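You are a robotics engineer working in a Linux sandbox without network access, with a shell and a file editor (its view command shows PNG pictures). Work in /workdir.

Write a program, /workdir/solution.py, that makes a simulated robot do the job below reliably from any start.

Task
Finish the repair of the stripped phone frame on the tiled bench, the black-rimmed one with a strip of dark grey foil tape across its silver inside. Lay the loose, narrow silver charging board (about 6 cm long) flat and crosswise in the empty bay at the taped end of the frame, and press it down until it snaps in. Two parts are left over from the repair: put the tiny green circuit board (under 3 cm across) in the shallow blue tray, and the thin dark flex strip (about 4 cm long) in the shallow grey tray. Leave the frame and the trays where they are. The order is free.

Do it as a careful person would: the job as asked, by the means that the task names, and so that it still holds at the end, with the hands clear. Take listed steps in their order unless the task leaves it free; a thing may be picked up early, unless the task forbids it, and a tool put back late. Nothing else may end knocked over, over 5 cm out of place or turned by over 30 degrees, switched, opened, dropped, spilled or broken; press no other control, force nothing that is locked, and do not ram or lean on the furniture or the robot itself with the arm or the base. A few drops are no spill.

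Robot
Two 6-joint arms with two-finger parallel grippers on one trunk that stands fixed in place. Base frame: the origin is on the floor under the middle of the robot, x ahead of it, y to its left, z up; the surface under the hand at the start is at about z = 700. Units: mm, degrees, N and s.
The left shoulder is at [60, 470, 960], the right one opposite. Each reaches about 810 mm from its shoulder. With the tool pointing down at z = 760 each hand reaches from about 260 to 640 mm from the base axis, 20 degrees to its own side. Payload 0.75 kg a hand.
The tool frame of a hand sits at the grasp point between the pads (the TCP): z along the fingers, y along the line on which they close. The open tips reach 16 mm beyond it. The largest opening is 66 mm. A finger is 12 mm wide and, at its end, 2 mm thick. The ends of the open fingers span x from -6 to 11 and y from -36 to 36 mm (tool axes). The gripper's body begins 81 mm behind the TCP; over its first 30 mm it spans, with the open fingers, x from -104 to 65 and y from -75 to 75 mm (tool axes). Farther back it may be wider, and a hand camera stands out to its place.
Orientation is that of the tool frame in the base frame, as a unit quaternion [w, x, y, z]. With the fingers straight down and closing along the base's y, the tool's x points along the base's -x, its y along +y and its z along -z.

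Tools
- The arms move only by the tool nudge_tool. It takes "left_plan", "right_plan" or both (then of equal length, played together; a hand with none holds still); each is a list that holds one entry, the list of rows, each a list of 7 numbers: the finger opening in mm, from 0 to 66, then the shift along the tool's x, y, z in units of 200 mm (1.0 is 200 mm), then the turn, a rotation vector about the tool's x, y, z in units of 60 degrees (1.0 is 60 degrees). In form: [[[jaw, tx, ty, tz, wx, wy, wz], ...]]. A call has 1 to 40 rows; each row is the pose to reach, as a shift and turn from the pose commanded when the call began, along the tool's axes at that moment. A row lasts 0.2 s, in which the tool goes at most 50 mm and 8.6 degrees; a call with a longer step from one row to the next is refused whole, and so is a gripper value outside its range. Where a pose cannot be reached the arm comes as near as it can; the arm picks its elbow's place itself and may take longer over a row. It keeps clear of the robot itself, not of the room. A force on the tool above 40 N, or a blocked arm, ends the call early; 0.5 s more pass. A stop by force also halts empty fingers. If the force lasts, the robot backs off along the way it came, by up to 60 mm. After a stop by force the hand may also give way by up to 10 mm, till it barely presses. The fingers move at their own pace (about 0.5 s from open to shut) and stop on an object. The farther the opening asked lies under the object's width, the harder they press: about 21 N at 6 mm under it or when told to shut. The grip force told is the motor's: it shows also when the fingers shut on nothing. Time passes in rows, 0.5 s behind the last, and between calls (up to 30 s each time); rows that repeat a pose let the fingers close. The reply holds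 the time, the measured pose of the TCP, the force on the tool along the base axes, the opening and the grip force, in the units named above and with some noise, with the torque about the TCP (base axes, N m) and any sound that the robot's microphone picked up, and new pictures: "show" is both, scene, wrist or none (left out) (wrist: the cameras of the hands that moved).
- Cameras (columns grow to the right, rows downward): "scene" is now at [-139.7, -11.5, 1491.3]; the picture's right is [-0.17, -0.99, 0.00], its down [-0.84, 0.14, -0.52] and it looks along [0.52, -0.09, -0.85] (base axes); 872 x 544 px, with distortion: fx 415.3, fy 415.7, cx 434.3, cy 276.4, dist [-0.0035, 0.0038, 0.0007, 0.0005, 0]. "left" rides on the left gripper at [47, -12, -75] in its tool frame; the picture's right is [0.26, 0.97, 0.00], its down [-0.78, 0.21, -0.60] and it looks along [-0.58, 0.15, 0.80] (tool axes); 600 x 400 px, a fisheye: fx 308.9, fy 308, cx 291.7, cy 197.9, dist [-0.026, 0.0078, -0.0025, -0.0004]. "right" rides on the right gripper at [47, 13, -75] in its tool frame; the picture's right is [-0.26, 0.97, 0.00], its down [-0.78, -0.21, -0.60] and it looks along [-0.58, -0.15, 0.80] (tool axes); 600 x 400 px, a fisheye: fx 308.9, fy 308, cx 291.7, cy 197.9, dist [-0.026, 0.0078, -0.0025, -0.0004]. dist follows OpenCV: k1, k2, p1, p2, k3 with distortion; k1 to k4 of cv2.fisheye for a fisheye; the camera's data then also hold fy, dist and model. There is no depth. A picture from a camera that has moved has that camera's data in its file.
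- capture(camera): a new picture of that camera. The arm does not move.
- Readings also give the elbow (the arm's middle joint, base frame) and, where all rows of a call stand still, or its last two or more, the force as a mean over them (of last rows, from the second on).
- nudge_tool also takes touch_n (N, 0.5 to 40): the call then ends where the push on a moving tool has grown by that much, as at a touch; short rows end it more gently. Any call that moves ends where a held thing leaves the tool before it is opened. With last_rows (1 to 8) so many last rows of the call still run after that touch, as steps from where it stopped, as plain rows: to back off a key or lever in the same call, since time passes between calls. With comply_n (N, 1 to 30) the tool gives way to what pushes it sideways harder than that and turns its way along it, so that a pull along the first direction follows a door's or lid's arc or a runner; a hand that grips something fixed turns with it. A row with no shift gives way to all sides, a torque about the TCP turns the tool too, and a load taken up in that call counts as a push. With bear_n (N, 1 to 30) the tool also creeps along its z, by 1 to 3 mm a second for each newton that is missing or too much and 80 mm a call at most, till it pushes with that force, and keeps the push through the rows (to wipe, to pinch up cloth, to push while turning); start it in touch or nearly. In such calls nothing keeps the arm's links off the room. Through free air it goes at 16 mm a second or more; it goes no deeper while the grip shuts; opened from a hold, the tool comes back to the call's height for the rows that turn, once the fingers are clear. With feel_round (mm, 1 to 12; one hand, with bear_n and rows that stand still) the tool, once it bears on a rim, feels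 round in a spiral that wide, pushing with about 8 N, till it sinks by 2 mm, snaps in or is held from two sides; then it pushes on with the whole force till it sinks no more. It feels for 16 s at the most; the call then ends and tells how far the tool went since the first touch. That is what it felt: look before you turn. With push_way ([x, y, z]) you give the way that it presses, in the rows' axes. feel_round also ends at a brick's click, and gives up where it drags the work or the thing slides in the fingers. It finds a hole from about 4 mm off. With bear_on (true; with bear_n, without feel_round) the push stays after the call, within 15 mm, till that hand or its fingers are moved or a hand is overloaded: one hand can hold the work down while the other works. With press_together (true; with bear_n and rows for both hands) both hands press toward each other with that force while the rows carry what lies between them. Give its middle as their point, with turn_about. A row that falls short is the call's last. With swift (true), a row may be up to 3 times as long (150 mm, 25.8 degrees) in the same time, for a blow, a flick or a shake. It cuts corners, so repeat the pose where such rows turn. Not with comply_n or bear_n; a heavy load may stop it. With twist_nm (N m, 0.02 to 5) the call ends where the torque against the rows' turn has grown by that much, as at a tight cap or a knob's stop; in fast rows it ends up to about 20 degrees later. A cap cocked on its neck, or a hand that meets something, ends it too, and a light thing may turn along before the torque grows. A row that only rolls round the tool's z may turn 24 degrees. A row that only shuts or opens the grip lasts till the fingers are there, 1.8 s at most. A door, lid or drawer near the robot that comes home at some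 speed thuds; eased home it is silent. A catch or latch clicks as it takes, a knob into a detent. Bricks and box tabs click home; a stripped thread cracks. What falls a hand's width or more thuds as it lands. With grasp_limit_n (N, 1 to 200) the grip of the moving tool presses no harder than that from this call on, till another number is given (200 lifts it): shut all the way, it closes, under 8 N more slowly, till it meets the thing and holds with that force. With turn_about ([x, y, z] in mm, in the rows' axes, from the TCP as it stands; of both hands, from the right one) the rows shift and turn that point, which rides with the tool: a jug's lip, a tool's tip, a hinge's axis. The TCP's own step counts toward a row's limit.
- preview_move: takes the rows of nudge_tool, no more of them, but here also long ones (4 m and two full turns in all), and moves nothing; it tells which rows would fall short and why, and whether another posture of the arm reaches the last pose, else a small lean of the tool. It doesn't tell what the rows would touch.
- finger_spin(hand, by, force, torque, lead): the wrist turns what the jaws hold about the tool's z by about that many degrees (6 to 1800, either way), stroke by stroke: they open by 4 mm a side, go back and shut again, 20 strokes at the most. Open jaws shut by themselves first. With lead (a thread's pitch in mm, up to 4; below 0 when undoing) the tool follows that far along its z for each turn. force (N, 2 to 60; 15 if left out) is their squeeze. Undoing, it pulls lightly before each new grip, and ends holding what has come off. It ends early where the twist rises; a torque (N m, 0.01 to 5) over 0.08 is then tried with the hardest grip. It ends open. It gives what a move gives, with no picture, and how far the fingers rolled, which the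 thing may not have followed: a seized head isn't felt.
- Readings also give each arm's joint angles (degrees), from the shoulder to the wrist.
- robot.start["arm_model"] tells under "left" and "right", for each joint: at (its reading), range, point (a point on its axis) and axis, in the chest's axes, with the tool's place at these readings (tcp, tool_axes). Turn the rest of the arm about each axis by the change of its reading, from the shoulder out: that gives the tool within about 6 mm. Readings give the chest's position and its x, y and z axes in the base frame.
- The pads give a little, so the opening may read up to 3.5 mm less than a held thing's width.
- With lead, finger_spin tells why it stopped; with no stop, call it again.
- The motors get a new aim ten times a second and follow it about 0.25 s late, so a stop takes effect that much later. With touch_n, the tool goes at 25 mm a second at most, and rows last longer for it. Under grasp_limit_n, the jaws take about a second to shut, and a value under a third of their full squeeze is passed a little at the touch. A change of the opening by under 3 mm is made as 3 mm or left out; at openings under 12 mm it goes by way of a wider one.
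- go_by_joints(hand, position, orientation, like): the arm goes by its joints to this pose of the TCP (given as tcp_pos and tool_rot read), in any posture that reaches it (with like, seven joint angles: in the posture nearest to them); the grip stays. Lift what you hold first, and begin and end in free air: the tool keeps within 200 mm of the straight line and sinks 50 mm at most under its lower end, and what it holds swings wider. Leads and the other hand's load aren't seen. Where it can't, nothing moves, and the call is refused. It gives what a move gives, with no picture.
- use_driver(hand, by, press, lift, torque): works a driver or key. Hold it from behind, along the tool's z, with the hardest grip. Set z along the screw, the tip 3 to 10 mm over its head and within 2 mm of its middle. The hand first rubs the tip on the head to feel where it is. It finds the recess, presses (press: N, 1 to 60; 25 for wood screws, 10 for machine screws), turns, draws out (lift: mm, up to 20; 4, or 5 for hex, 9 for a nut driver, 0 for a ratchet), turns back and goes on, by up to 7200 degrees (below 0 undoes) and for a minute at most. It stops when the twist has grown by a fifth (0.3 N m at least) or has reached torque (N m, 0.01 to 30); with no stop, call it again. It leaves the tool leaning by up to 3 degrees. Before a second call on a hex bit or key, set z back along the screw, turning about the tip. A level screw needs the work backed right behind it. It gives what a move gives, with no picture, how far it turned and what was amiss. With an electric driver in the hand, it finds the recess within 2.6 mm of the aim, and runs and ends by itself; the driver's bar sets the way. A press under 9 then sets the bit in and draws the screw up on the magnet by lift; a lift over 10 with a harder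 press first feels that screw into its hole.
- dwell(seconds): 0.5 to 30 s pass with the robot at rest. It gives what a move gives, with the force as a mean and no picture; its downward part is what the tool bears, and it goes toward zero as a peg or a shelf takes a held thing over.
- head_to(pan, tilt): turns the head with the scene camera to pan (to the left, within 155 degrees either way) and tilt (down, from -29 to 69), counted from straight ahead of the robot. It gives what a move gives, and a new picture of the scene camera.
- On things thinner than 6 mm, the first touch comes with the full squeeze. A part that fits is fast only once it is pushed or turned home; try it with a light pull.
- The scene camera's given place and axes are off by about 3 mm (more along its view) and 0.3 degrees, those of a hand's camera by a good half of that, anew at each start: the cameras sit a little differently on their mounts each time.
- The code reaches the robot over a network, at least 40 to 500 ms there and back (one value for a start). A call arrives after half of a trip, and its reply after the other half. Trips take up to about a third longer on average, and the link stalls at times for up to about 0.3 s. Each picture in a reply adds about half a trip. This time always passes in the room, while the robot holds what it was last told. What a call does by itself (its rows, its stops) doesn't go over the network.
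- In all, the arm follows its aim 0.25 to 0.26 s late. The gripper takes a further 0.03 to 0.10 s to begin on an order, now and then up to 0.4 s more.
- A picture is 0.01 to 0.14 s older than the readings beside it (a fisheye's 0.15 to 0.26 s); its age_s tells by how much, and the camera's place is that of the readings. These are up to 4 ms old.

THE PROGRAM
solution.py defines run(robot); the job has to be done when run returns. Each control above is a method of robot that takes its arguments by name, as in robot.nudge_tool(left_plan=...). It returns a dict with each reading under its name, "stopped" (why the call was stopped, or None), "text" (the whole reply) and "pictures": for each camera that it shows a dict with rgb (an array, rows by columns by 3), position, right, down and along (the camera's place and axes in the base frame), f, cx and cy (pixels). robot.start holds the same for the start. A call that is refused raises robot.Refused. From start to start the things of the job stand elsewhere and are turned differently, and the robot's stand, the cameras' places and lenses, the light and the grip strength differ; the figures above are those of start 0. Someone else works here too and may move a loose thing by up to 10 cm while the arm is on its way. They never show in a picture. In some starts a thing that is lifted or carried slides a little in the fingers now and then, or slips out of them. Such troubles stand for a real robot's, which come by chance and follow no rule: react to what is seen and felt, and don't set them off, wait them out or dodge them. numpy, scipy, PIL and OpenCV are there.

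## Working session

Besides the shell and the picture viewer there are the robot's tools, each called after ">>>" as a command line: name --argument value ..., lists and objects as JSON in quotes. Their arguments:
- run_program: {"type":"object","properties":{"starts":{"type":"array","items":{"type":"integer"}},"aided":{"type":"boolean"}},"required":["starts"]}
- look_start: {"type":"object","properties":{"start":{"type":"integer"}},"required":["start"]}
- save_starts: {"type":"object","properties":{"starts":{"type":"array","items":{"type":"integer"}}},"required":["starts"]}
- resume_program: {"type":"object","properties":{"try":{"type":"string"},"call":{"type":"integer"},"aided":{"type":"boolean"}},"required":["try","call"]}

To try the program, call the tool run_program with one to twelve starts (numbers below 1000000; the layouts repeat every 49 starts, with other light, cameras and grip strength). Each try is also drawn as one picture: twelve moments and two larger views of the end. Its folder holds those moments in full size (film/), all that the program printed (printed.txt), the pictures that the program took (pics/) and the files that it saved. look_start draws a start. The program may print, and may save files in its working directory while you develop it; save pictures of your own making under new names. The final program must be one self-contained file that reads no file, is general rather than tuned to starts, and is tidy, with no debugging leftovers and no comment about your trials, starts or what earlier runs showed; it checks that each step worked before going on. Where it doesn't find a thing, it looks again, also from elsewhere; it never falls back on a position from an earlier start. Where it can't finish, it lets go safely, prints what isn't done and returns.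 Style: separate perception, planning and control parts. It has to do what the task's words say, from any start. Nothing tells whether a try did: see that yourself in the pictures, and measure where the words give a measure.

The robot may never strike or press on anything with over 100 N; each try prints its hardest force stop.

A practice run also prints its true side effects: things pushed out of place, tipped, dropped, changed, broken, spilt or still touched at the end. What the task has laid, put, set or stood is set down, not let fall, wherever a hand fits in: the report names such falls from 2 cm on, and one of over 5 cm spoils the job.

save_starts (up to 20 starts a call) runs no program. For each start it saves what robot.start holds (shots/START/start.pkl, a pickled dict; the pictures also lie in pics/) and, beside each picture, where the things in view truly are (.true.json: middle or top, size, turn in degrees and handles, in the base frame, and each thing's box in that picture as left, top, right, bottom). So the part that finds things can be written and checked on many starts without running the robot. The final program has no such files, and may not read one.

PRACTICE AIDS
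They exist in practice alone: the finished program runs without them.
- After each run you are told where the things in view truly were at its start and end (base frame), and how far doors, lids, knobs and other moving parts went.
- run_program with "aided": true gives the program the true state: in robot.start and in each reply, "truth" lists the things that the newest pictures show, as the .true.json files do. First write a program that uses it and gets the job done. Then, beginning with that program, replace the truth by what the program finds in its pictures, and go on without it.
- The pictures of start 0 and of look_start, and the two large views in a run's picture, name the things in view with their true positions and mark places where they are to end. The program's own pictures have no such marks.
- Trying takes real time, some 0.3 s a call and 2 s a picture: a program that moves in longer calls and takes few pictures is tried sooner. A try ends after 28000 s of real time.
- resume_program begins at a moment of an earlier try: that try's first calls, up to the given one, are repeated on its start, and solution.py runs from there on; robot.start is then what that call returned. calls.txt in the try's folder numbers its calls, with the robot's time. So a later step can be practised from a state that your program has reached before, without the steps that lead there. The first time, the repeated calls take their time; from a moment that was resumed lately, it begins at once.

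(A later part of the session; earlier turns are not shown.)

View /workdir/pics/m0.png

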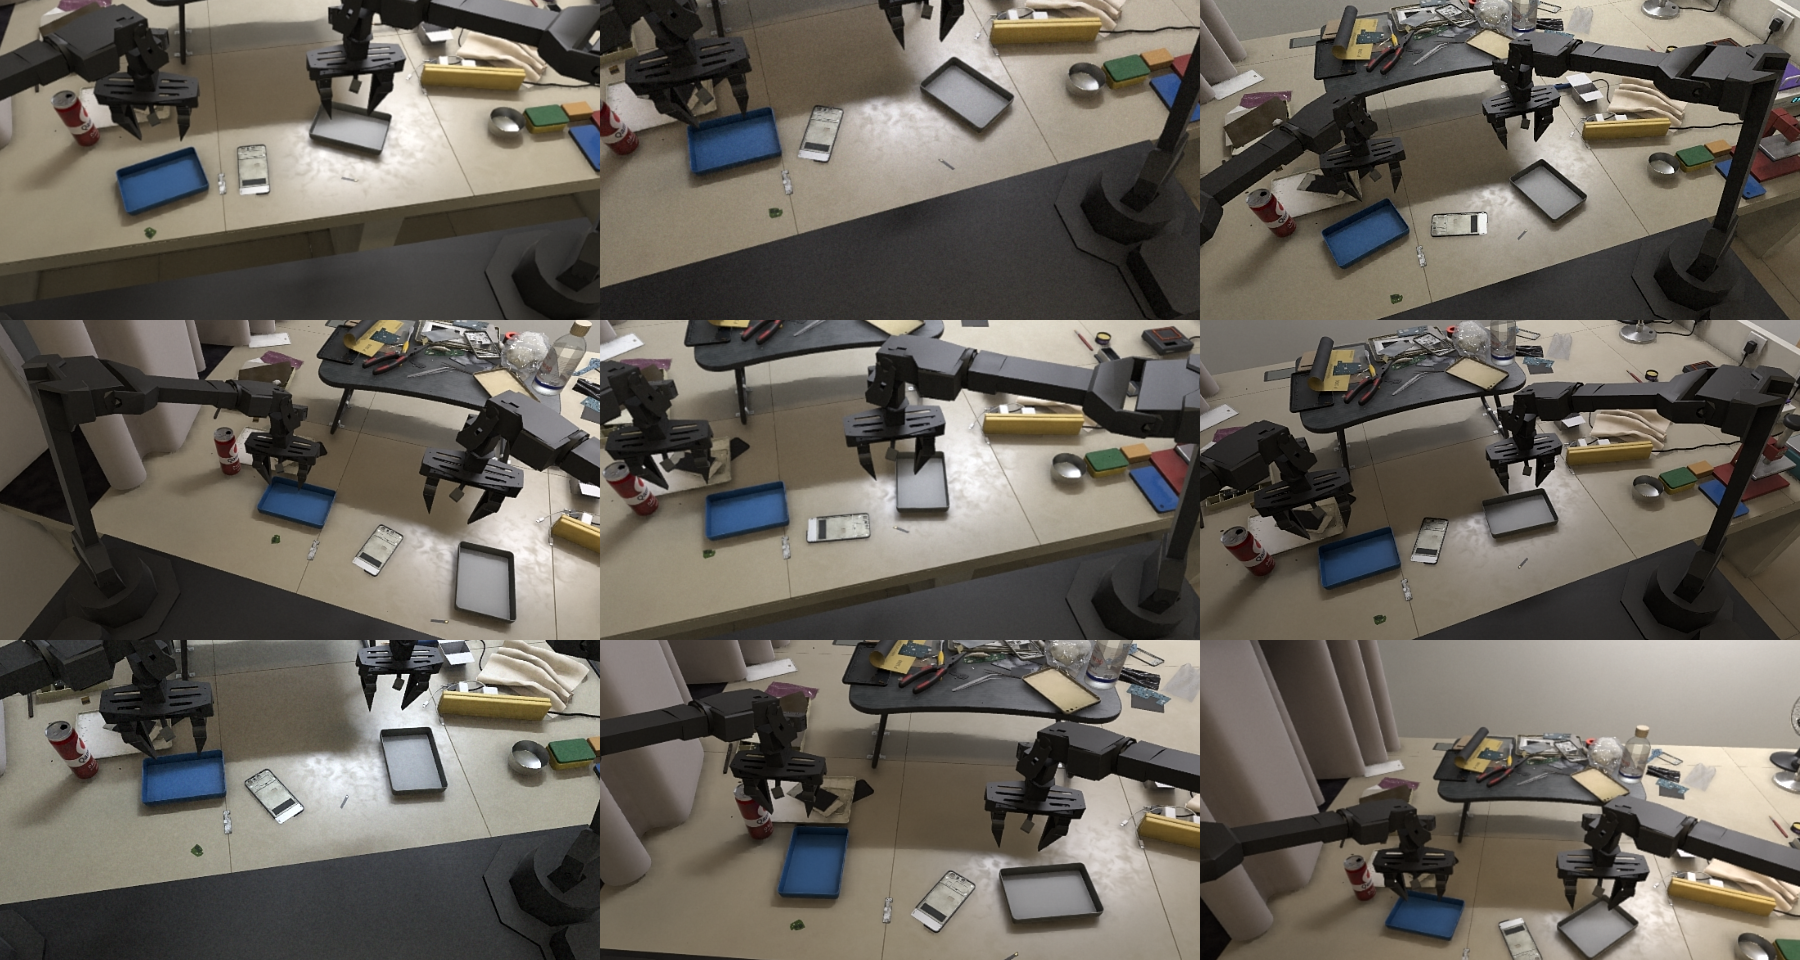

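View /workdir/pics/m1.png

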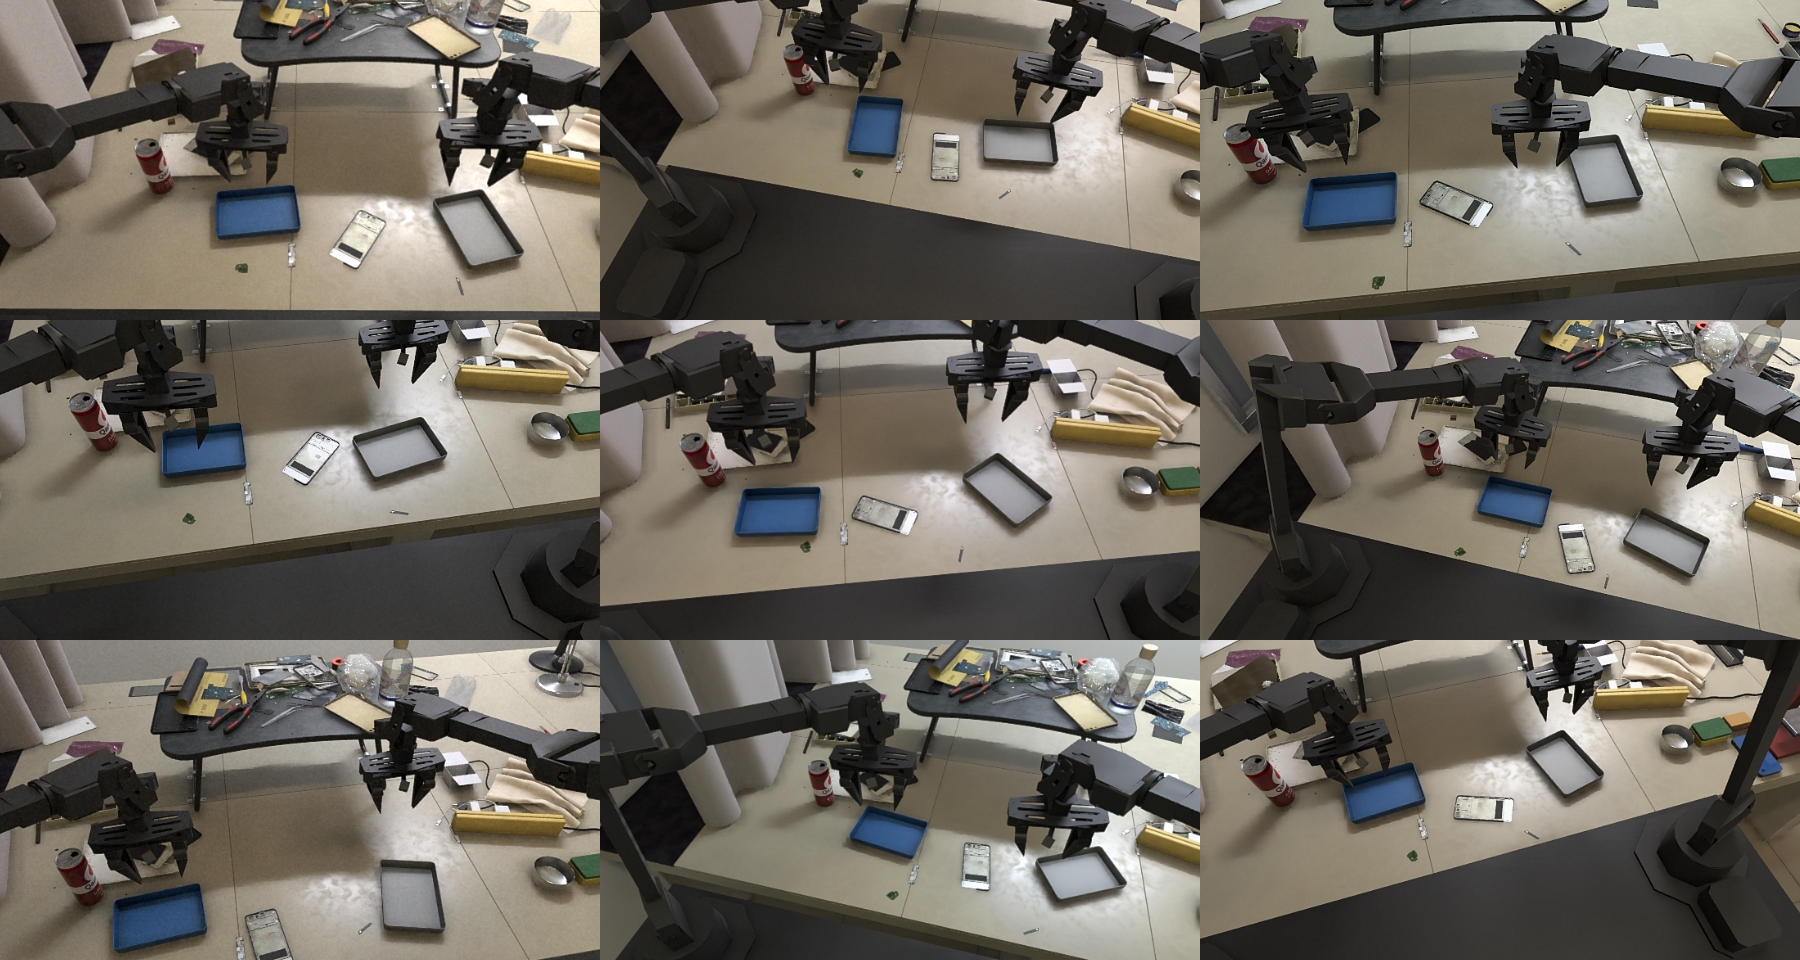

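```bash
cd /workdir; mkdir -p dev; cat > dev/base.py <<'E'
import numpy as np, pickle, os, time
from scipy.spatial.transform import Rotation as Rot
np.set_printoptions(precision=2, suppress=True, linewidth=160)
def qrot(q): return Rot.from_quat([q[1],q[2],q[3],q[0]]).as_matrix()
DOWN=np.diag([-1.,1,-1])
def Rz(d): return Rot.from_euler('z',d,degrees=True).as_matrix()
def down(yaw): return Rz(yaw)@DOWN
LOG=[]
class Arm:
    def __init__(s,robot,side):
        s.robot=robot; s.side=side; s.last=robot.start
        s.cp=s.pos.copy(); s.cR=s.R.copy(); s.jaw=66.
    @property
    def pos(s): return np.array(s.last[s.side+'_tcp_pos'],float)
    @property
    def R(s): return qrot(s.last[s.side+'_tool_rot'])
    def rows(s,p,R,jaw,step=40,ang=7.5,hold=0,n=None):
        d=s.cR.T@(p-s.cp); w=Rot.from_matrix(s.cR.T@R).as_rotvec(degrees=True)
        n=n or max(1,int(np.ceil(max(np.linalg.norm(d)/step,np.linalg.norm(w)/ang))))
        return [[float(jaw),*(d*min(1,k/n)/200),*(w*min(1,k/n)/60)] for k in range(1,n+1+hold)]
    def go(s,p=None,R=None,jaw=None,step=40,ang=7.5,hold=0,tag='',n=None,**kw):
        p=s.cp if p is None else np.array(p,float); R=s.cR if R is None else R
        s.jaw=s.jaw if jaw is None else jaw
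        r=s.robot.nudge_tool(**{s.side+'_plan':[s.rows(p,R,s.jaw,step,ang,hold,n)]},**kw)
        s.last=r; s.cp=p.copy(); s.cR=R.copy()
        s.say(tag); LOG.append((tag,s.side,r))
        return r
    def say(s,tag):
        r=s.last; k=s.side
        print(f"{tag:10s} t={r['time']:.1f} cmd{s.cp} err{s.pos-s.cp} rot{Rot.from_matrix(s.R@s.cR.T).as_rotvec(degrees=True)} F{r[k+'_force']} gap {r[k+'_finger_gap']} {r[k+'_finger_force']} {r['stopped']}")
    def shot(s,tag):
        r=s.robot.capture(camera=s.side); LOG.append((tag,s.side,r)); return r
def truth(r,name):
    for t in r['truth']:
        if t['name']==name: return t
def dump(): pickle.dump(LOG,open('log.pkl','wb'))
E
cat > dev/e1.py <<'E'
def run(robot):
    print(os.getcwd(), os.listdir('.'))
    st=robot.start
    L=Arm(robot,'left'); R=Arm(robot,'right')
    b=np.array(truth(st,'charging board')['centre']); g=np.array(truth(st,'small circuit board')['centre'])
    f=np.array(truth(st,'stripped phone frame')['centre']); x=np.array(truth(st,'black flex strip')['centre'])
    r=L.go([b[0],b[1],800],down(0),hold=3,tag='b800',show='wrist'); print(r['text']); print(r.keys())
    L.go([b[0],b[1],745],down(0),hold=3,tag='b745',show='wrist')
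    L.go([b[0],b[1],745],down(0),jaw=0,hold=5,tag='b745c',show='wrist')
    L.go([f[0],f[1],780],down(0),jaw=66,hold=3,tag='f780',show='wrist')
    L.go([f[0]-60,f[1],745],down(0),hold=3,tag='f745',show='wrist')
    L.go([f[0]-60,f[1],745],down(-90),hold=3,tag='f745r',show='wrist')
    L.go([f[0]-60,f[1],800],down(0),hold=0,tag='up')
    L.go([g[0],g[1],800],down(0),hold=3,tag='g800',show='wrist')
    L.go([g[0],g[1],740],down(0),hold=3,tag='g740',show='wrist')
    R.go([x[0],x[1],800],down(0),hold=3,tag='x800',show='wrist')
    R.go([x[0],x[1],740],down(0),hold=3,tag='x740',show='both')
    dump()
E
cat dev/base.py dev/e1.py > solution.py
```

```text
(no output)
```

>>> run_program --starts '[0]' --aided true

```text
start 0: the program ran to its end; ended at 28 s after 11 calls; force stops 1, the hardest at 40 N; side effects: none; picture: runs/002_start0/film.png
truly, at the start (base frame, mm): stripped phone frame middle [500.0, 3.0, 703.0], turned -2.0 degrees; small circuit board middle [363.0, 246.0, 701.0], turned -124.0 degrees; board tray top [494.0, 214.0, 702.0], turned -76.0 degrees; black flex strip middle [433.0, -221.0, 701.0], turned 90.0 degrees; scrap tray top [589.0, -258.0, 702.0], turned 62.0 degrees; charging board middle [470.0, 80.0, 702.0], turned -90.0 degrees; blue board tray middle [494.0, 214.0, 712.0], turned -76.0 degrees; foil tape tail middle [463.0, 24.0, 702.0], turned to 0.2 degrees (shut 0.0, open 100.0); foil tape tail middle [462.0, 8.0, 702.0], turned to -0.2 degrees (shut 0.0, open 100.0); foil tape strip middle [461.0, -11.0, 702.0], turned -2.0 degrees; grey scrap tray middle [589.0, -258.0, 712.0], turned 62.0 degrees; empty red can middle [666.0, 404.0, 768.0], turned -132.0 degrees
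truly, at the end (base frame, mm): stripped phone frame middle [498.0, 3.0, 703.0], turned -2.0 degrees; small circuit board middle [363.0, 246.0, 701.0], turned -124.0 degrees; board tray top [494.0, 214.0, 702.0], turned -76.0 degrees; black flex strip middle [433.0, -221.0, 701.0], turned 90.0 degrees; scrap tray top [589.0, -258.0, 702.0], turned 62.0 degrees; blue board tray middle [494.0, 214.0, 712.0], turned -76.0 degrees; grey scrap tray middle [589.0, -258.0, 712.0], turned 62.0 degrees; near board catch middle [434.0, -26.0, 703.0], slid to -0.0 (shut 0.0, open 1.0); foil tape strip middle [459.0, -11.0, 702.0], turned -2.0 degrees; charging board middle [470.0, 80.0, 702.0], turned -90.0 degrees; foil tape tail middle [460.0, 9.0, 702.0], turned to -0.2 degrees (shut 0.0, open 100.0); foil tape tail middle [461.0, 25.0, 702.0], turned to 0.2 degrees (shut 0.0, open 100.0); empty red can middle [666.0, 404.0, 768.0], turned -132.0 degrees; narrow charger lead tip middle [693.0, -493.0, 703.0], turned 179.0 degrees; wide charger lead tip middle [759.0, -468.0, 703.0], turned 135.0 degrees; white backlight panel middle [767.0, 276.0, 713.0], turned -128.0 degrees
truly, parts that move: foil tape tail turns from 0 (shut) to 100 (open) degrees: 0.2 at the start, 0.2 to 0.2 on the way, 0.2 at the end; foil tape tail turns from 0 (shut) to 100 (open) degrees: -0.2 at the start, -0.2 to -0.2 on the way, -0.2 at the end; far board catch slides from 0 (shut) to 1 (open) mm: -0 at the start, -0 to -0 on the way, -0 at the end; near board catch slides from 0 (shut) to 1 (open) mm: -0 at the start, -0 to -0 on the way, -0 at the end; foil tape tail turns from 0 (shut) to 100 (open) degrees: 0.2 at the start, 0.2 to 0.2 on the way, 0.2 at the end; foil tape tail turns from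 0 (shut) to 100 (open) degrees: -0.2 at the start, -0.2 to -0.2 on the way, -0.2 at the end
 0.04]
left_finger_gap: 66.0
left_finger_force: 0.1
left_joint angles: [43.6, 53.9, 0.0, 52.7, 0.0, 73.2, 43.4]
left_elbow: [260.9, 278.9, 1088.9]
right_tcp_pos: [379.0, -177.5, 983.8]
right_tool_rot: [-0.003, 0.0, 1.0, -0.004]
right_force: [-4.5, -3.8, -3.2]
right_mean force: [-4.89, -4.11, -3.56]
right_moment: [0.21, -0.35, 0.0]
right_finger_gap: 66.0
right_finger_force: 0.0
right_joint angles: [42.5, 15.8, 0.0, 83.6, -0.1, 81.2, 42.5]
right_elbow: [162.1, -376.2, 1231.9]
left joints allow a turn about the tool's z of: [210.0, -130.0]
chest position: [0.1, 0.0, 960.1]
chest axes: [[1.0, 0.0, 0.0], [0.0, 1.0, 0.0], [0.0, 0.0, 1.0]]
head pan, tilt: [-9.8, 58.5]
dict_keys(['stopped', 'text', 'time', 'left_tcp_pos', 'left_tool_rot', 'left_force', 'left_mean force', 'left_moment', 'left_finger_gap', 'left_finger_force', 'left_joint angles', 'left_elbow', 'right_tcp_pos', 'right_tool_rot', 'right_force', 'right_mean force', 'right_moment', 'right_finger_gap', 'right_finger_force', 'right_joint angles', 'right_elbow', "left joints allow a turn about the tool's z of", 'chest position', 'chest axes', 'head pan, tilt', 'truth', 'pictures'])
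b745       t=4.3 cmd[470.  80. 745.] err[ 2.7 -2.5  6.9] rot[-0.57 -0.69 -0.11] F[1.0, 0.2, 5.4] gap 66.0 0.1 None
b745c      t=6.9 cmd[470.  80. 745.] err[ 2.  -2.3  5.3] rot[-0.46 -0.46 -0.11] F[-3.7, 2.2, 3.9] gap 0.0 16.4 None
f780       t=8.7 cmd[500.   3. 780.] err[-13.2  42.2 -10.5] rot[-0.92 -0.92 -0.11] F[0.4, -0.6, -1.3] gap 66.0 0.1 stopped in row 3 (left hand): the force on the tool passed its limit at 40 N (the readings are from after the stop); the commanded pose is now the measured one
f745       t=10.7 cmd[440.   3. 745.] err[-14.8  45.6 -22.7] rot[ 0.   -0.23 -0.11] F[18.9, -20.5, -7.9] gap 66.0 0.0 None
f745r      t=14.6 cmd[440.   3. 745.] err[-15.5  46.6 -22. ] rot[ 0.32 -0.16  0.32] F[11.2, -12.4, -5.9] gap 66.0 0.0 None
up         t=18.0 cmd[440.   3. 800.] err[-16.   46.7 -26.8] rot[ 0.34 -0.11 -0.57] F[11.9, -12.4, -7.8] gap 66.0 0.1 None
g800       t=20.8 cmd[363. 246. 800.] err[-15.7  40.1 -19.2] rot[-0.8  -0.46 -0.11] F[11.2, -8.7, -8.2] gap 66.0 0.1 None
g740       t=22.8 cmd[363. 246. 740.] err[-12.1  37.5  -8.6] rot[-1.49 -1.49  0.  ] F[-8.6, 5.5, 8.2] gap 66.0 0.0 None
x800       t=25.4 cmd[ 433. -221.  800.] err[2.2 2.4 6.3] rot[ 0.46 -0.34  0.  ] F[1.4, 1.9, 5.6] gap 66.0 0.0 None
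x740       t=27.4 cmd[ 433. -221.  740.] err[3.3 2.9 8.3] rot[ 0.46 -0.34 -0.11] F[1.6, 1.4, 5.9] gap 66.0 0.1 None
```

```bash
cd /workdir; ls runs/002_start0 runs/002_start0/pics | head -60; head -30 runs/002_start0/printed.txt; cat runs/002_start0/calls.txt
```

```text
runs/002_start0:
calls.txt
film
film.png
log.pkl
pics
printed.txt
solution.py

runs/002_start0/pics:
000_left.json
000_left.png
000_right.json
000_right.png
000_scene.json
000_scene.png
001_left.json
001_left.png
002_left.json
002_left.png
003_left.json
003_left.png
005_left.json
005_left.png
006_left.json
006_left.png
007_left.json
007_left.png
010_left.json
010_left.png
012_left.json
012_left.png
013_right.json
013_right.png
014_right.json
014_right.png
014_scene.json
014_scene.png
/workdir/runs/002_start0 ['.link', 'solution.py', 'printed.txt', 'pics']
b800       t=2.3 cmd[470.  80. 800.] err[0.2 0.3 3.4] rot[-0.11 -0.23 -0.11] F[-19.6, 17.0, 2.8] gap 66.0 0.1 None
time: 2.3
left_tcp_pos: [470.2, 80.3, 803.4]
left_tool_rot: [0.002, 0.001, 1.0, -0.001]
left_force: [-19.6, 17.0, 2.8]
left_mean force: [-18.15, 16.18, 2.14]
left_moment: [0.06, 0.07, 0.04]
left_finger_gap: 66.0
left_finger_force: 0.1
left_joint angles: [43.6, 53.9, 0.0, 52.7, 0.0, 73.2, 43.4]
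left_elbow: [260.9, 278.9, 1088.9]
right_tcp_pos: [379.0, -177.5, 983.8]
right_tool_rot: [-0.003, 0.0, 1.0, -0.004]
right_force: [-4.5, -3.8, -3.2]
right_mean force: [-4.89, -4.11, -3.56]
right_moment: [0.21, -0.35, 0.0]
right_finger_gap: 66.0
right_finger_force: 0.0
right_joint angles: [42.5, 15.8, 0.0, 83.6, -0.1, 81.2, 42.5]
right_elbow: [162.1, -376.2, 1231.9]
left joints allow a turn about the tool's z of: [210.0, -130.0]
chest position: [0.1, 0.0, 960.1]
chest axes: [[1.0, 0.0, 0.0], [0.0, 1.0, 0.0], [0.0, 0.0, 1.0]]
head pan, tilt: [-9.8, 58.5]
dict_keys(['stopped', 'text', 'time', 'left_tcp_pos', 'left_tool_rot', 'left_force', 'left_mean force', 'left_moment', 'left_finger_gap', 'left_finger_force', 'left_joint angles', 'left_elbow', 'right_tcp_pos', 'right_tool_rot', 'right_force', 'right_mean force', 'right_moment', 'right_finger_gap', 'right_finger_force', 'right_joint angles', 'right_elbow', "left joints allow a turn about the tool's z of", 'chest position', 'chest axes', 'head pan, tilt', 'truth', 'pictures'])
b745       t=4.3 cmd[470.  80. 745.] err[ 2.7 -2.5  6.9] rot[-0.57 -0.69 -0.11] F[1.0, 0.2, 5.4] gap 66.0 0.1 None
b745c      t=6.9 cmd[470.  80. 745.] err[ 2.  -2.3  5.3] rot[-0.46 -0.46 -0.11] F[-3.7, 2.2, 3.9] gap 0.0 16.4 None
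f780       t=8.7 cmd[500.   3. 780.] err[-13.2  42.2 -10.5] rot[-0.92 -0.92 -0.11] F[0.4, -0.6, -1.3] gap 66.0 0.1 stopped in row 3 (left hand): the force on the tool passed its limit at 40 N (the readings are from after the stop); the commanded pose is now the measured one
f745       t=10.7 cmd[440.   3. 745.] err[-14.8  45.6 -22.7] rot[ 0.   -0.23 -0.11] F[18.9, -20.5, -7.9] gap 66.0 0.0 None
1 2.3 s nudge_tool
2 4.3 s nudge_tool
3 6.9 s nudge_tool
4 8.7 s nudge_tool
5 10.7 s nudge_tool
6 14.6 s nudge_tool
7 18.0 s nudge_tool
8 20.8 s nudge_tool
9 22.8 s nudge_tool
10 25.4 s nudge_tool
11 27.4 s nudge_tool
```

View /workdir/runs/002_start0/film.png

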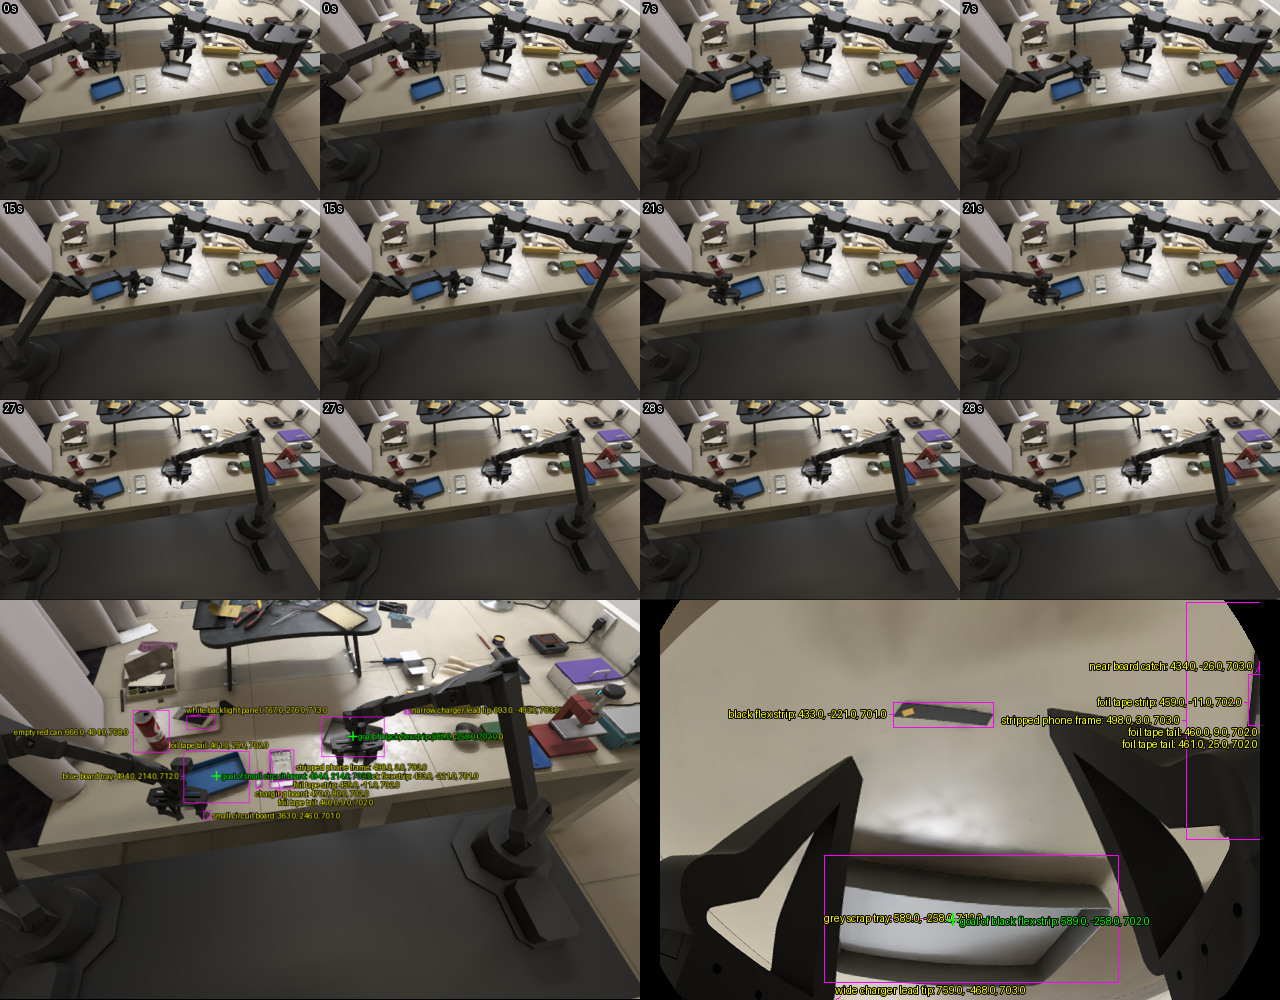

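```bash
cd /workdir; cat > dev/mont.py <<'E'
import sys,cv2,numpy as np
def mont(ims,out,cols=3,scale=1,labels=None):
    ims=[cv2.resize(i,None,fx=scale,fy=scale,interpolation=cv2.INTER_CUBIC if scale>1 else cv2.INTER_AREA) if scale!=1 else i.copy() for i in ims]
    h=max(i.shape[0] for i in ims); w=max(i.shape[1] for i in ims)
    rows=(len(ims)+cols-1)//cols
    M=np.zeros((rows*h,cols*w,3),np.uint8)
    for k,i in enumerate(ims):
        if i.ndim==2: i=cv2.cvtColor(i,cv2.COLOR_GRAY2BGR)
        if labels: cv2.putText(i,str(labels[k]),(3,14),0,0.5,(0,255,255),1)
        M[k//cols*h:k//cols*h+i.shape[0],k%cols*w:k%cols*w+i.shape[1]]=i
    cv2.imwrite(out,M)
if __name__=='__main__':
    fs=sys.argv[4:]
    mont([cv2.imread(f) for f in fs],sys.argv[1],int(sys.argv[2]),float(sys.argv[3]),[f.split('/')[-1] for f in fs])
E
cd runs/002_start0/pics; python3 /workdir/dev/mont.py /workdir/pics/a.png 3 1 001_left.png 002_left.png 003_left.png 005_left.png 006_left.png 007_left.png 010_left.png 012_left.png 013_right.png
```

```text
(no output)
```

View /workdir/pics/a.png

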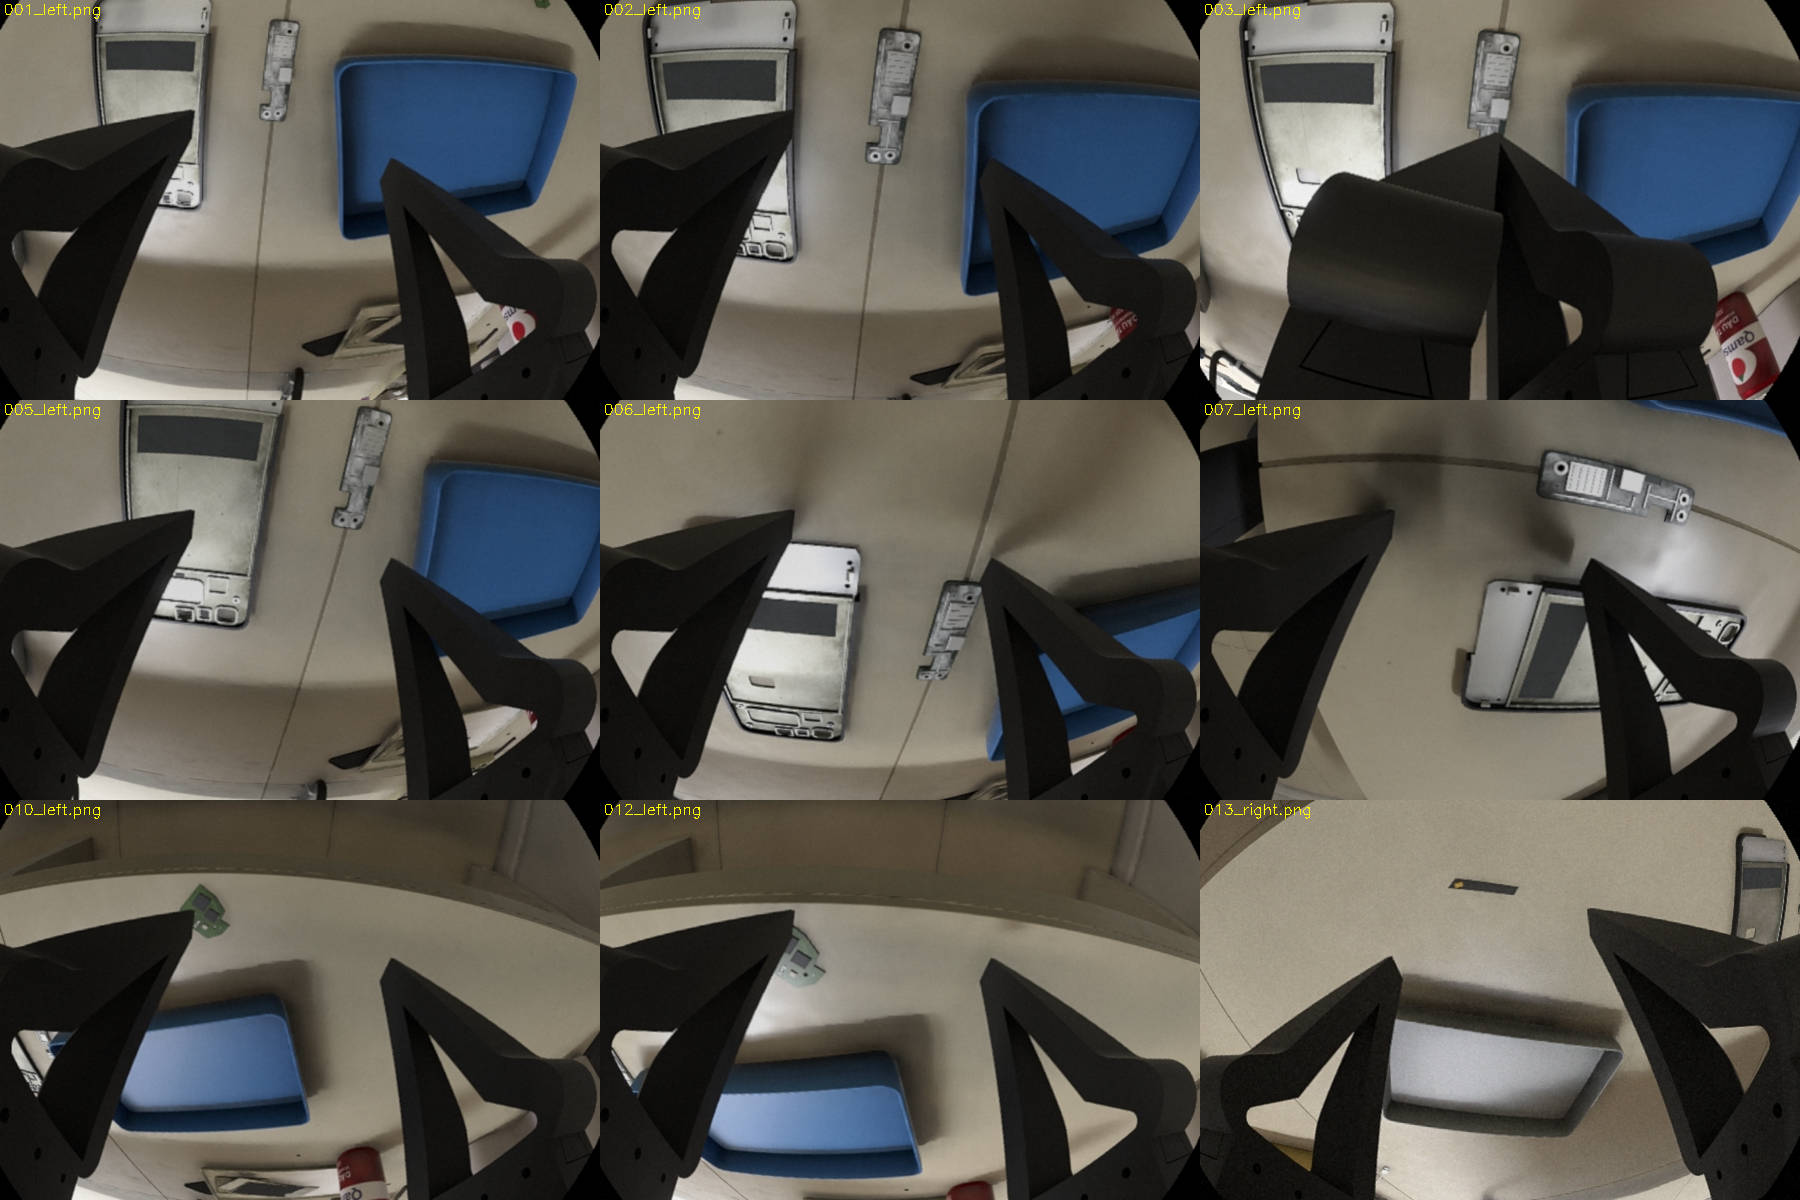

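```bash
cd /workdir; python3 - <<'E'
s=open('dev/base.py').read()
s=s.replace("""        s.last=r; s.cp=p.copy(); s.cR=R.copy()
        s.say(tag);""","""        s.last=r; s.cp=p.copy(); s.cR=R.copy()
        s.say(tag)
        if r['stopped']: s.cp=s.pos.copy(); s.cR=s.R.copy()
       """)
s=s.replace("step=40,ang=7.5,hold=0,tag","step=15,ang=6,hold=0,tag")
open('dev/base.py','w').write(s)
E
cat > dev/e1.py <<'E'
def run(robot):
    st=robot.start
    L=Arm(robot,'left'); R=Arm(robot,'right')
    b=np.array(truth(st,'charging board')['centre']); g=np.array(truth(st,'small circuit board')['centre'])
    f=np.array(truth(st,'stripped phone frame')['centre']); x=np.array(truth(st,'black flex strip')['centre'])
    L.go([b[0],b[1],800],down(0),hold=3,tag='b800',show='wrist')
    L.go([b[0]-10,b[1],730],down(0),hold=3,tag='b730',show='wrist')
    L.go([b[0]-10,b[1],760],down(0),tag='up')
    L.go([f[0]-65,f[1],760],down(0),hold=3,tag='f760',show='wrist')
    L.go([f[0]-50,f[1],735],down(0),hold=3,tag='f735',show='wrist')
    L.go([f[0]-65,f[1],735],down(0),hold=3,tag='f735',show='wrist')
    L.go([f[0]-65,f[1],735],down(-90),hold=3,tag='f735r',show='wrist')
    L.go([f[0]-65,f[1],735],down(90),hold=3,tag='f735l',show='wrist')
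    L.go([f[0]-60,f[1],800],down(0),hold=0,tag='up')
    L.go([g[0],g[1],800],down(0),hold=3,tag='g800',show='wrist')
    L.go([g[0],g[1],725],down(0),hold=3,tag='g725',show='wrist')
    R.go([x[0],x[1],800],down(0),hold=3,tag='x800',show='wrist')
    R.go([x[0],x[1],725],down(0),hold=3,tag='x725',show='wrist')
    R.go([x[0],x[1],725],down(90),hold=3,tag='x725',show='wrist')
    dump()
E
cat dev/base.py dev/e1.py > solution.py
```

```text
(no output)
```

>>> run_program --starts '[0]' --aided true

```text
start 0: the program ran to its end; ended at 40 s after 14 calls; force stops 5, the hardest at 40 N; side effects: none; picture: runs/003_start0/film.png
truly, at the start (base frame, mm): stripped phone frame middle [500.0, 3.0, 703.0], turned -2.0 degrees; small circuit board middle [363.0, 246.0, 701.0], turned -124.0 degrees; board tray top [494.0, 214.0, 702.0], turned -76.0 degrees; black flex strip middle [433.0, -221.0, 701.0], turned 90.0 degrees; scrap tray top [589.0, -258.0, 702.0], turned 62.0 degrees; charging board middle [470.0, 80.0, 702.0], turned -90.0 degrees; blue board tray middle [494.0, 214.0, 712.0], turned -76.0 degrees; foil tape tail middle [463.0, 24.0, 702.0], turned to 0.2 degrees (shut 0.0, open 100.0); foil tape tail middle [462.0, 8.0, 702.0], turned to -0.2 degrees (shut 0.0, open 100.0); foil tape strip middle [461.0, -11.0, 702.0], turned -2.0 degrees; grey scrap tray middle [589.0, -258.0, 712.0], turned 62.0 degrees; empty red can middle [666.0, 404.0, 768.0], turned -132.0 degrees
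truly, at the end (base frame, mm): stripped phone frame middle [500.0, 3.0, 703.0], turned -2.0 degrees; small circuit board middle [363.0, 246.0, 701.0], turned -124.0 degrees; board tray top [493.0, 217.0, 702.0], turned -77.0 degrees; black flex strip middle [379.0, -291.0, 701.0], turned 90.0 degrees; scrap tray top [589.0, -258.0, 702.0], turned 62.0 degrees; blue board tray middle [493.0, 217.0, 712.0], turned -77.0 degrees; grey scrap tray middle [589.0, -258.0, 712.0], turned 62.0 degrees; charging board middle [470.0, 80.0, 702.0], turned -90.0 degrees; foil tape strip middle [461.0, -11.0, 702.0], turned -2.0 degrees; foil tape tail middle [462.0, 8.0, 702.0], turned to -0.2 degrees (shut 0.0, open 100.0); foil tape tail middle [463.0, 24.0, 702.0], turned to 0.2 degrees (shut 0.0, open 100.0); empty red can middle [666.0, 404.0, 768.0], turned -132.0 degrees; white backlight panel middle [767.0, 276.0, 713.0], turned -128.0 degrees; small ivory phone shell middle [779.0, 251.0, 709.0], turned -95.0 degrees; white tablet back cover middle [781.0, 322.0, 707.0], turned -89.0 degrees; half-peeled display middle [792.0, 304.0, 712.0], turned -122.0 degrees
truly, parts that move: foil tape tail turns from 0 (shut) to 100 (open) degrees: 0.2 at the start, 0.2 to 0.2 on the way, 0.2 at the end; foil tape tail turns from 0 (shut) to 100 (open) degrees: -0.2 at the start, -0.2 to -0.2 on the way, -0.2 at the end; far board catch slides from 0 (shut) to 1 (open) mm: -0 at the start, -0 to -0 on the way, -0 at the end; near board catch slides from 0 (shut) to 1 (open) mm: -0 at the start, -0 to -0 on the way, -0 at the end
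b800       t=4.1 cmd[470.  80. 800.] err[-1.3 -0.5  5.2] rot[-0.23 -0.11 -0.11] F[-14.0, 11.9, 3.2] gap 66.0 0.1 None
b730       t=6.7 cmd[460.  80. 730.] err[ 4.5 -1.8  9.3] rot[-0.57 -0.57 -0.11] F[5.0, -2.9, 6.5] gap 66.0 0.1 None
up         t=8.1 cmd[460.  80. 760.] err[ -1.6   4.  -17.9] rot[ 1.15  1.03 -0.23] F[19.3, -18.4, -9.9] gap 66.0 0.0 None
f760       t=10.4 cmd[435.   3. 760.] err[ 5.5 -2.8 20.2] rot[-1.26 -1.15 -0.23] F[8.1, -11.9, 2.4] gap 66.0 0.1 stopped in row 8 (left hand): the force on the tool passed its limit at 40 N (the readings are from after the stop); the commanded pose is now the measured one
f735       t=12.1 cmd[450.   3. 735.] err[-3.5 -4.1 48.3] rot[-2.06 -2.06 -0.11] F[13.6, -16.7, -0.6] gap 66.0 0.1 stopped in row 3 (left hand): the force on the tool passed its limit at 40 N (the readings are from after the stop); the commanded pose is now the measured one
f735       t=14.5 cmd[435.   3. 735.] err[ 6.5 -5.  27.9] rot[-2.29 -1.72 -0.34] F[-18.9, 23.5, 10.1] gap 66.0 0.1 None
f735r      t=15.8 cmd[435.   3. 735.] err[ 5.7 -5.2 27.4] rot[-3.04  0.36 87.  ] F[12.6, -15.3, -0.6] gap 66.0 0.0 stopped in row 2 (left hand): the force on the tool passed its limit at 40 N (the readings are from after the stop); the commanded pose is now the measured one
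f735l      t=18.4 cmd[435.   3. 735.] err[ 8.4 -7.3 34.9] rot[ -1.1   -3.46 -56.23] F[0.7, -1.2, -0.7] gap 66.0 0.0 stopped in row 8 (left hand): the force on the tool passed its limit at 40 N (the readings are from after the stop); the commanded pose is now the measured one
up         t=20.7 cmd[440.   3. 800.] err[ 0.7 -4.8 11.3] rot[-1.49 -1.15  5.62] F[14.0, -15.9, 0.1] gap 66.0 0.0 stopped in row 6 (left hand): the force on the tool passed its limit at 40 N (the readings are from after the stop); the commanded pose is now the measured one
g800       t=25.7 cmd[363. 246. 800.] err[-4.  -2.1 -3.2] rot[-0.23  0.8   0.34] F[12.1, -8.2, -6.2] gap 66.0 0.0 None
g725       t=28.3 cmd[363. 246. 725.] err[ 0.1 -4.4  7.9] rot[-0.92 -0.34  0.23] F[-9.2, 6.1, 6.2] gap 66.0 0.1 None
x800       t=32.7 cmd[ 433. -221.  800.] err[1.4 2.9 7.6] rot[ 0.57 -0.46 -0.23] F[3.0, 3.0, 4.6] gap 66.0 0.0 None
x725       t=35.3 cmd[ 433. -221.  725.] err[1.4 1.6 7.2] rot[ 0.34 -0.34 -0.23] F[-3.4, -2.7, 5.8] gap 66.0 0.2 None
x725       t=39.9 cmd[ 433. -221.  725.] err[1.7 1.7 5.3] rot[ 0.41 -0.24 -0.16] F[-1.9, -2.2, 2.5] gap 66.0 0.0 None
```

```bash
cd /workdir; cat > dev/lg.py <<'E'
import pickle,sys,cv2,numpy as np,glob
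sys.path.insert(0,'/workdir/dev')
from mont import mont
def load(run):
    d=glob.glob(f'/workdir/runs/{int(run):03d}_*')[0]
    return pickle.load(open(d+'/log.pkl','rb'))
def pics(run):
    out=[]
    for tag,side,r in load(run):
        for c,p in r.get('pictures',{}).items(): out.append((tag,c,p,r))
    return out
if __name__=='__main__':
    P=pics(sys.argv[1]); idx=[int(a) for a in sys.argv[4:]] or range(len(P))
    mont([P[i][2]['rgb'][:,:,::-1] for i in idx],'/workdir/pics/a.png',int(sys.argv[2]),float(sys.argv[3]),[f'{i} {P[i][0]}' for i in idx])
E
python3 dev/lg.py 3 3 0.8
```

```text
(no output)
```

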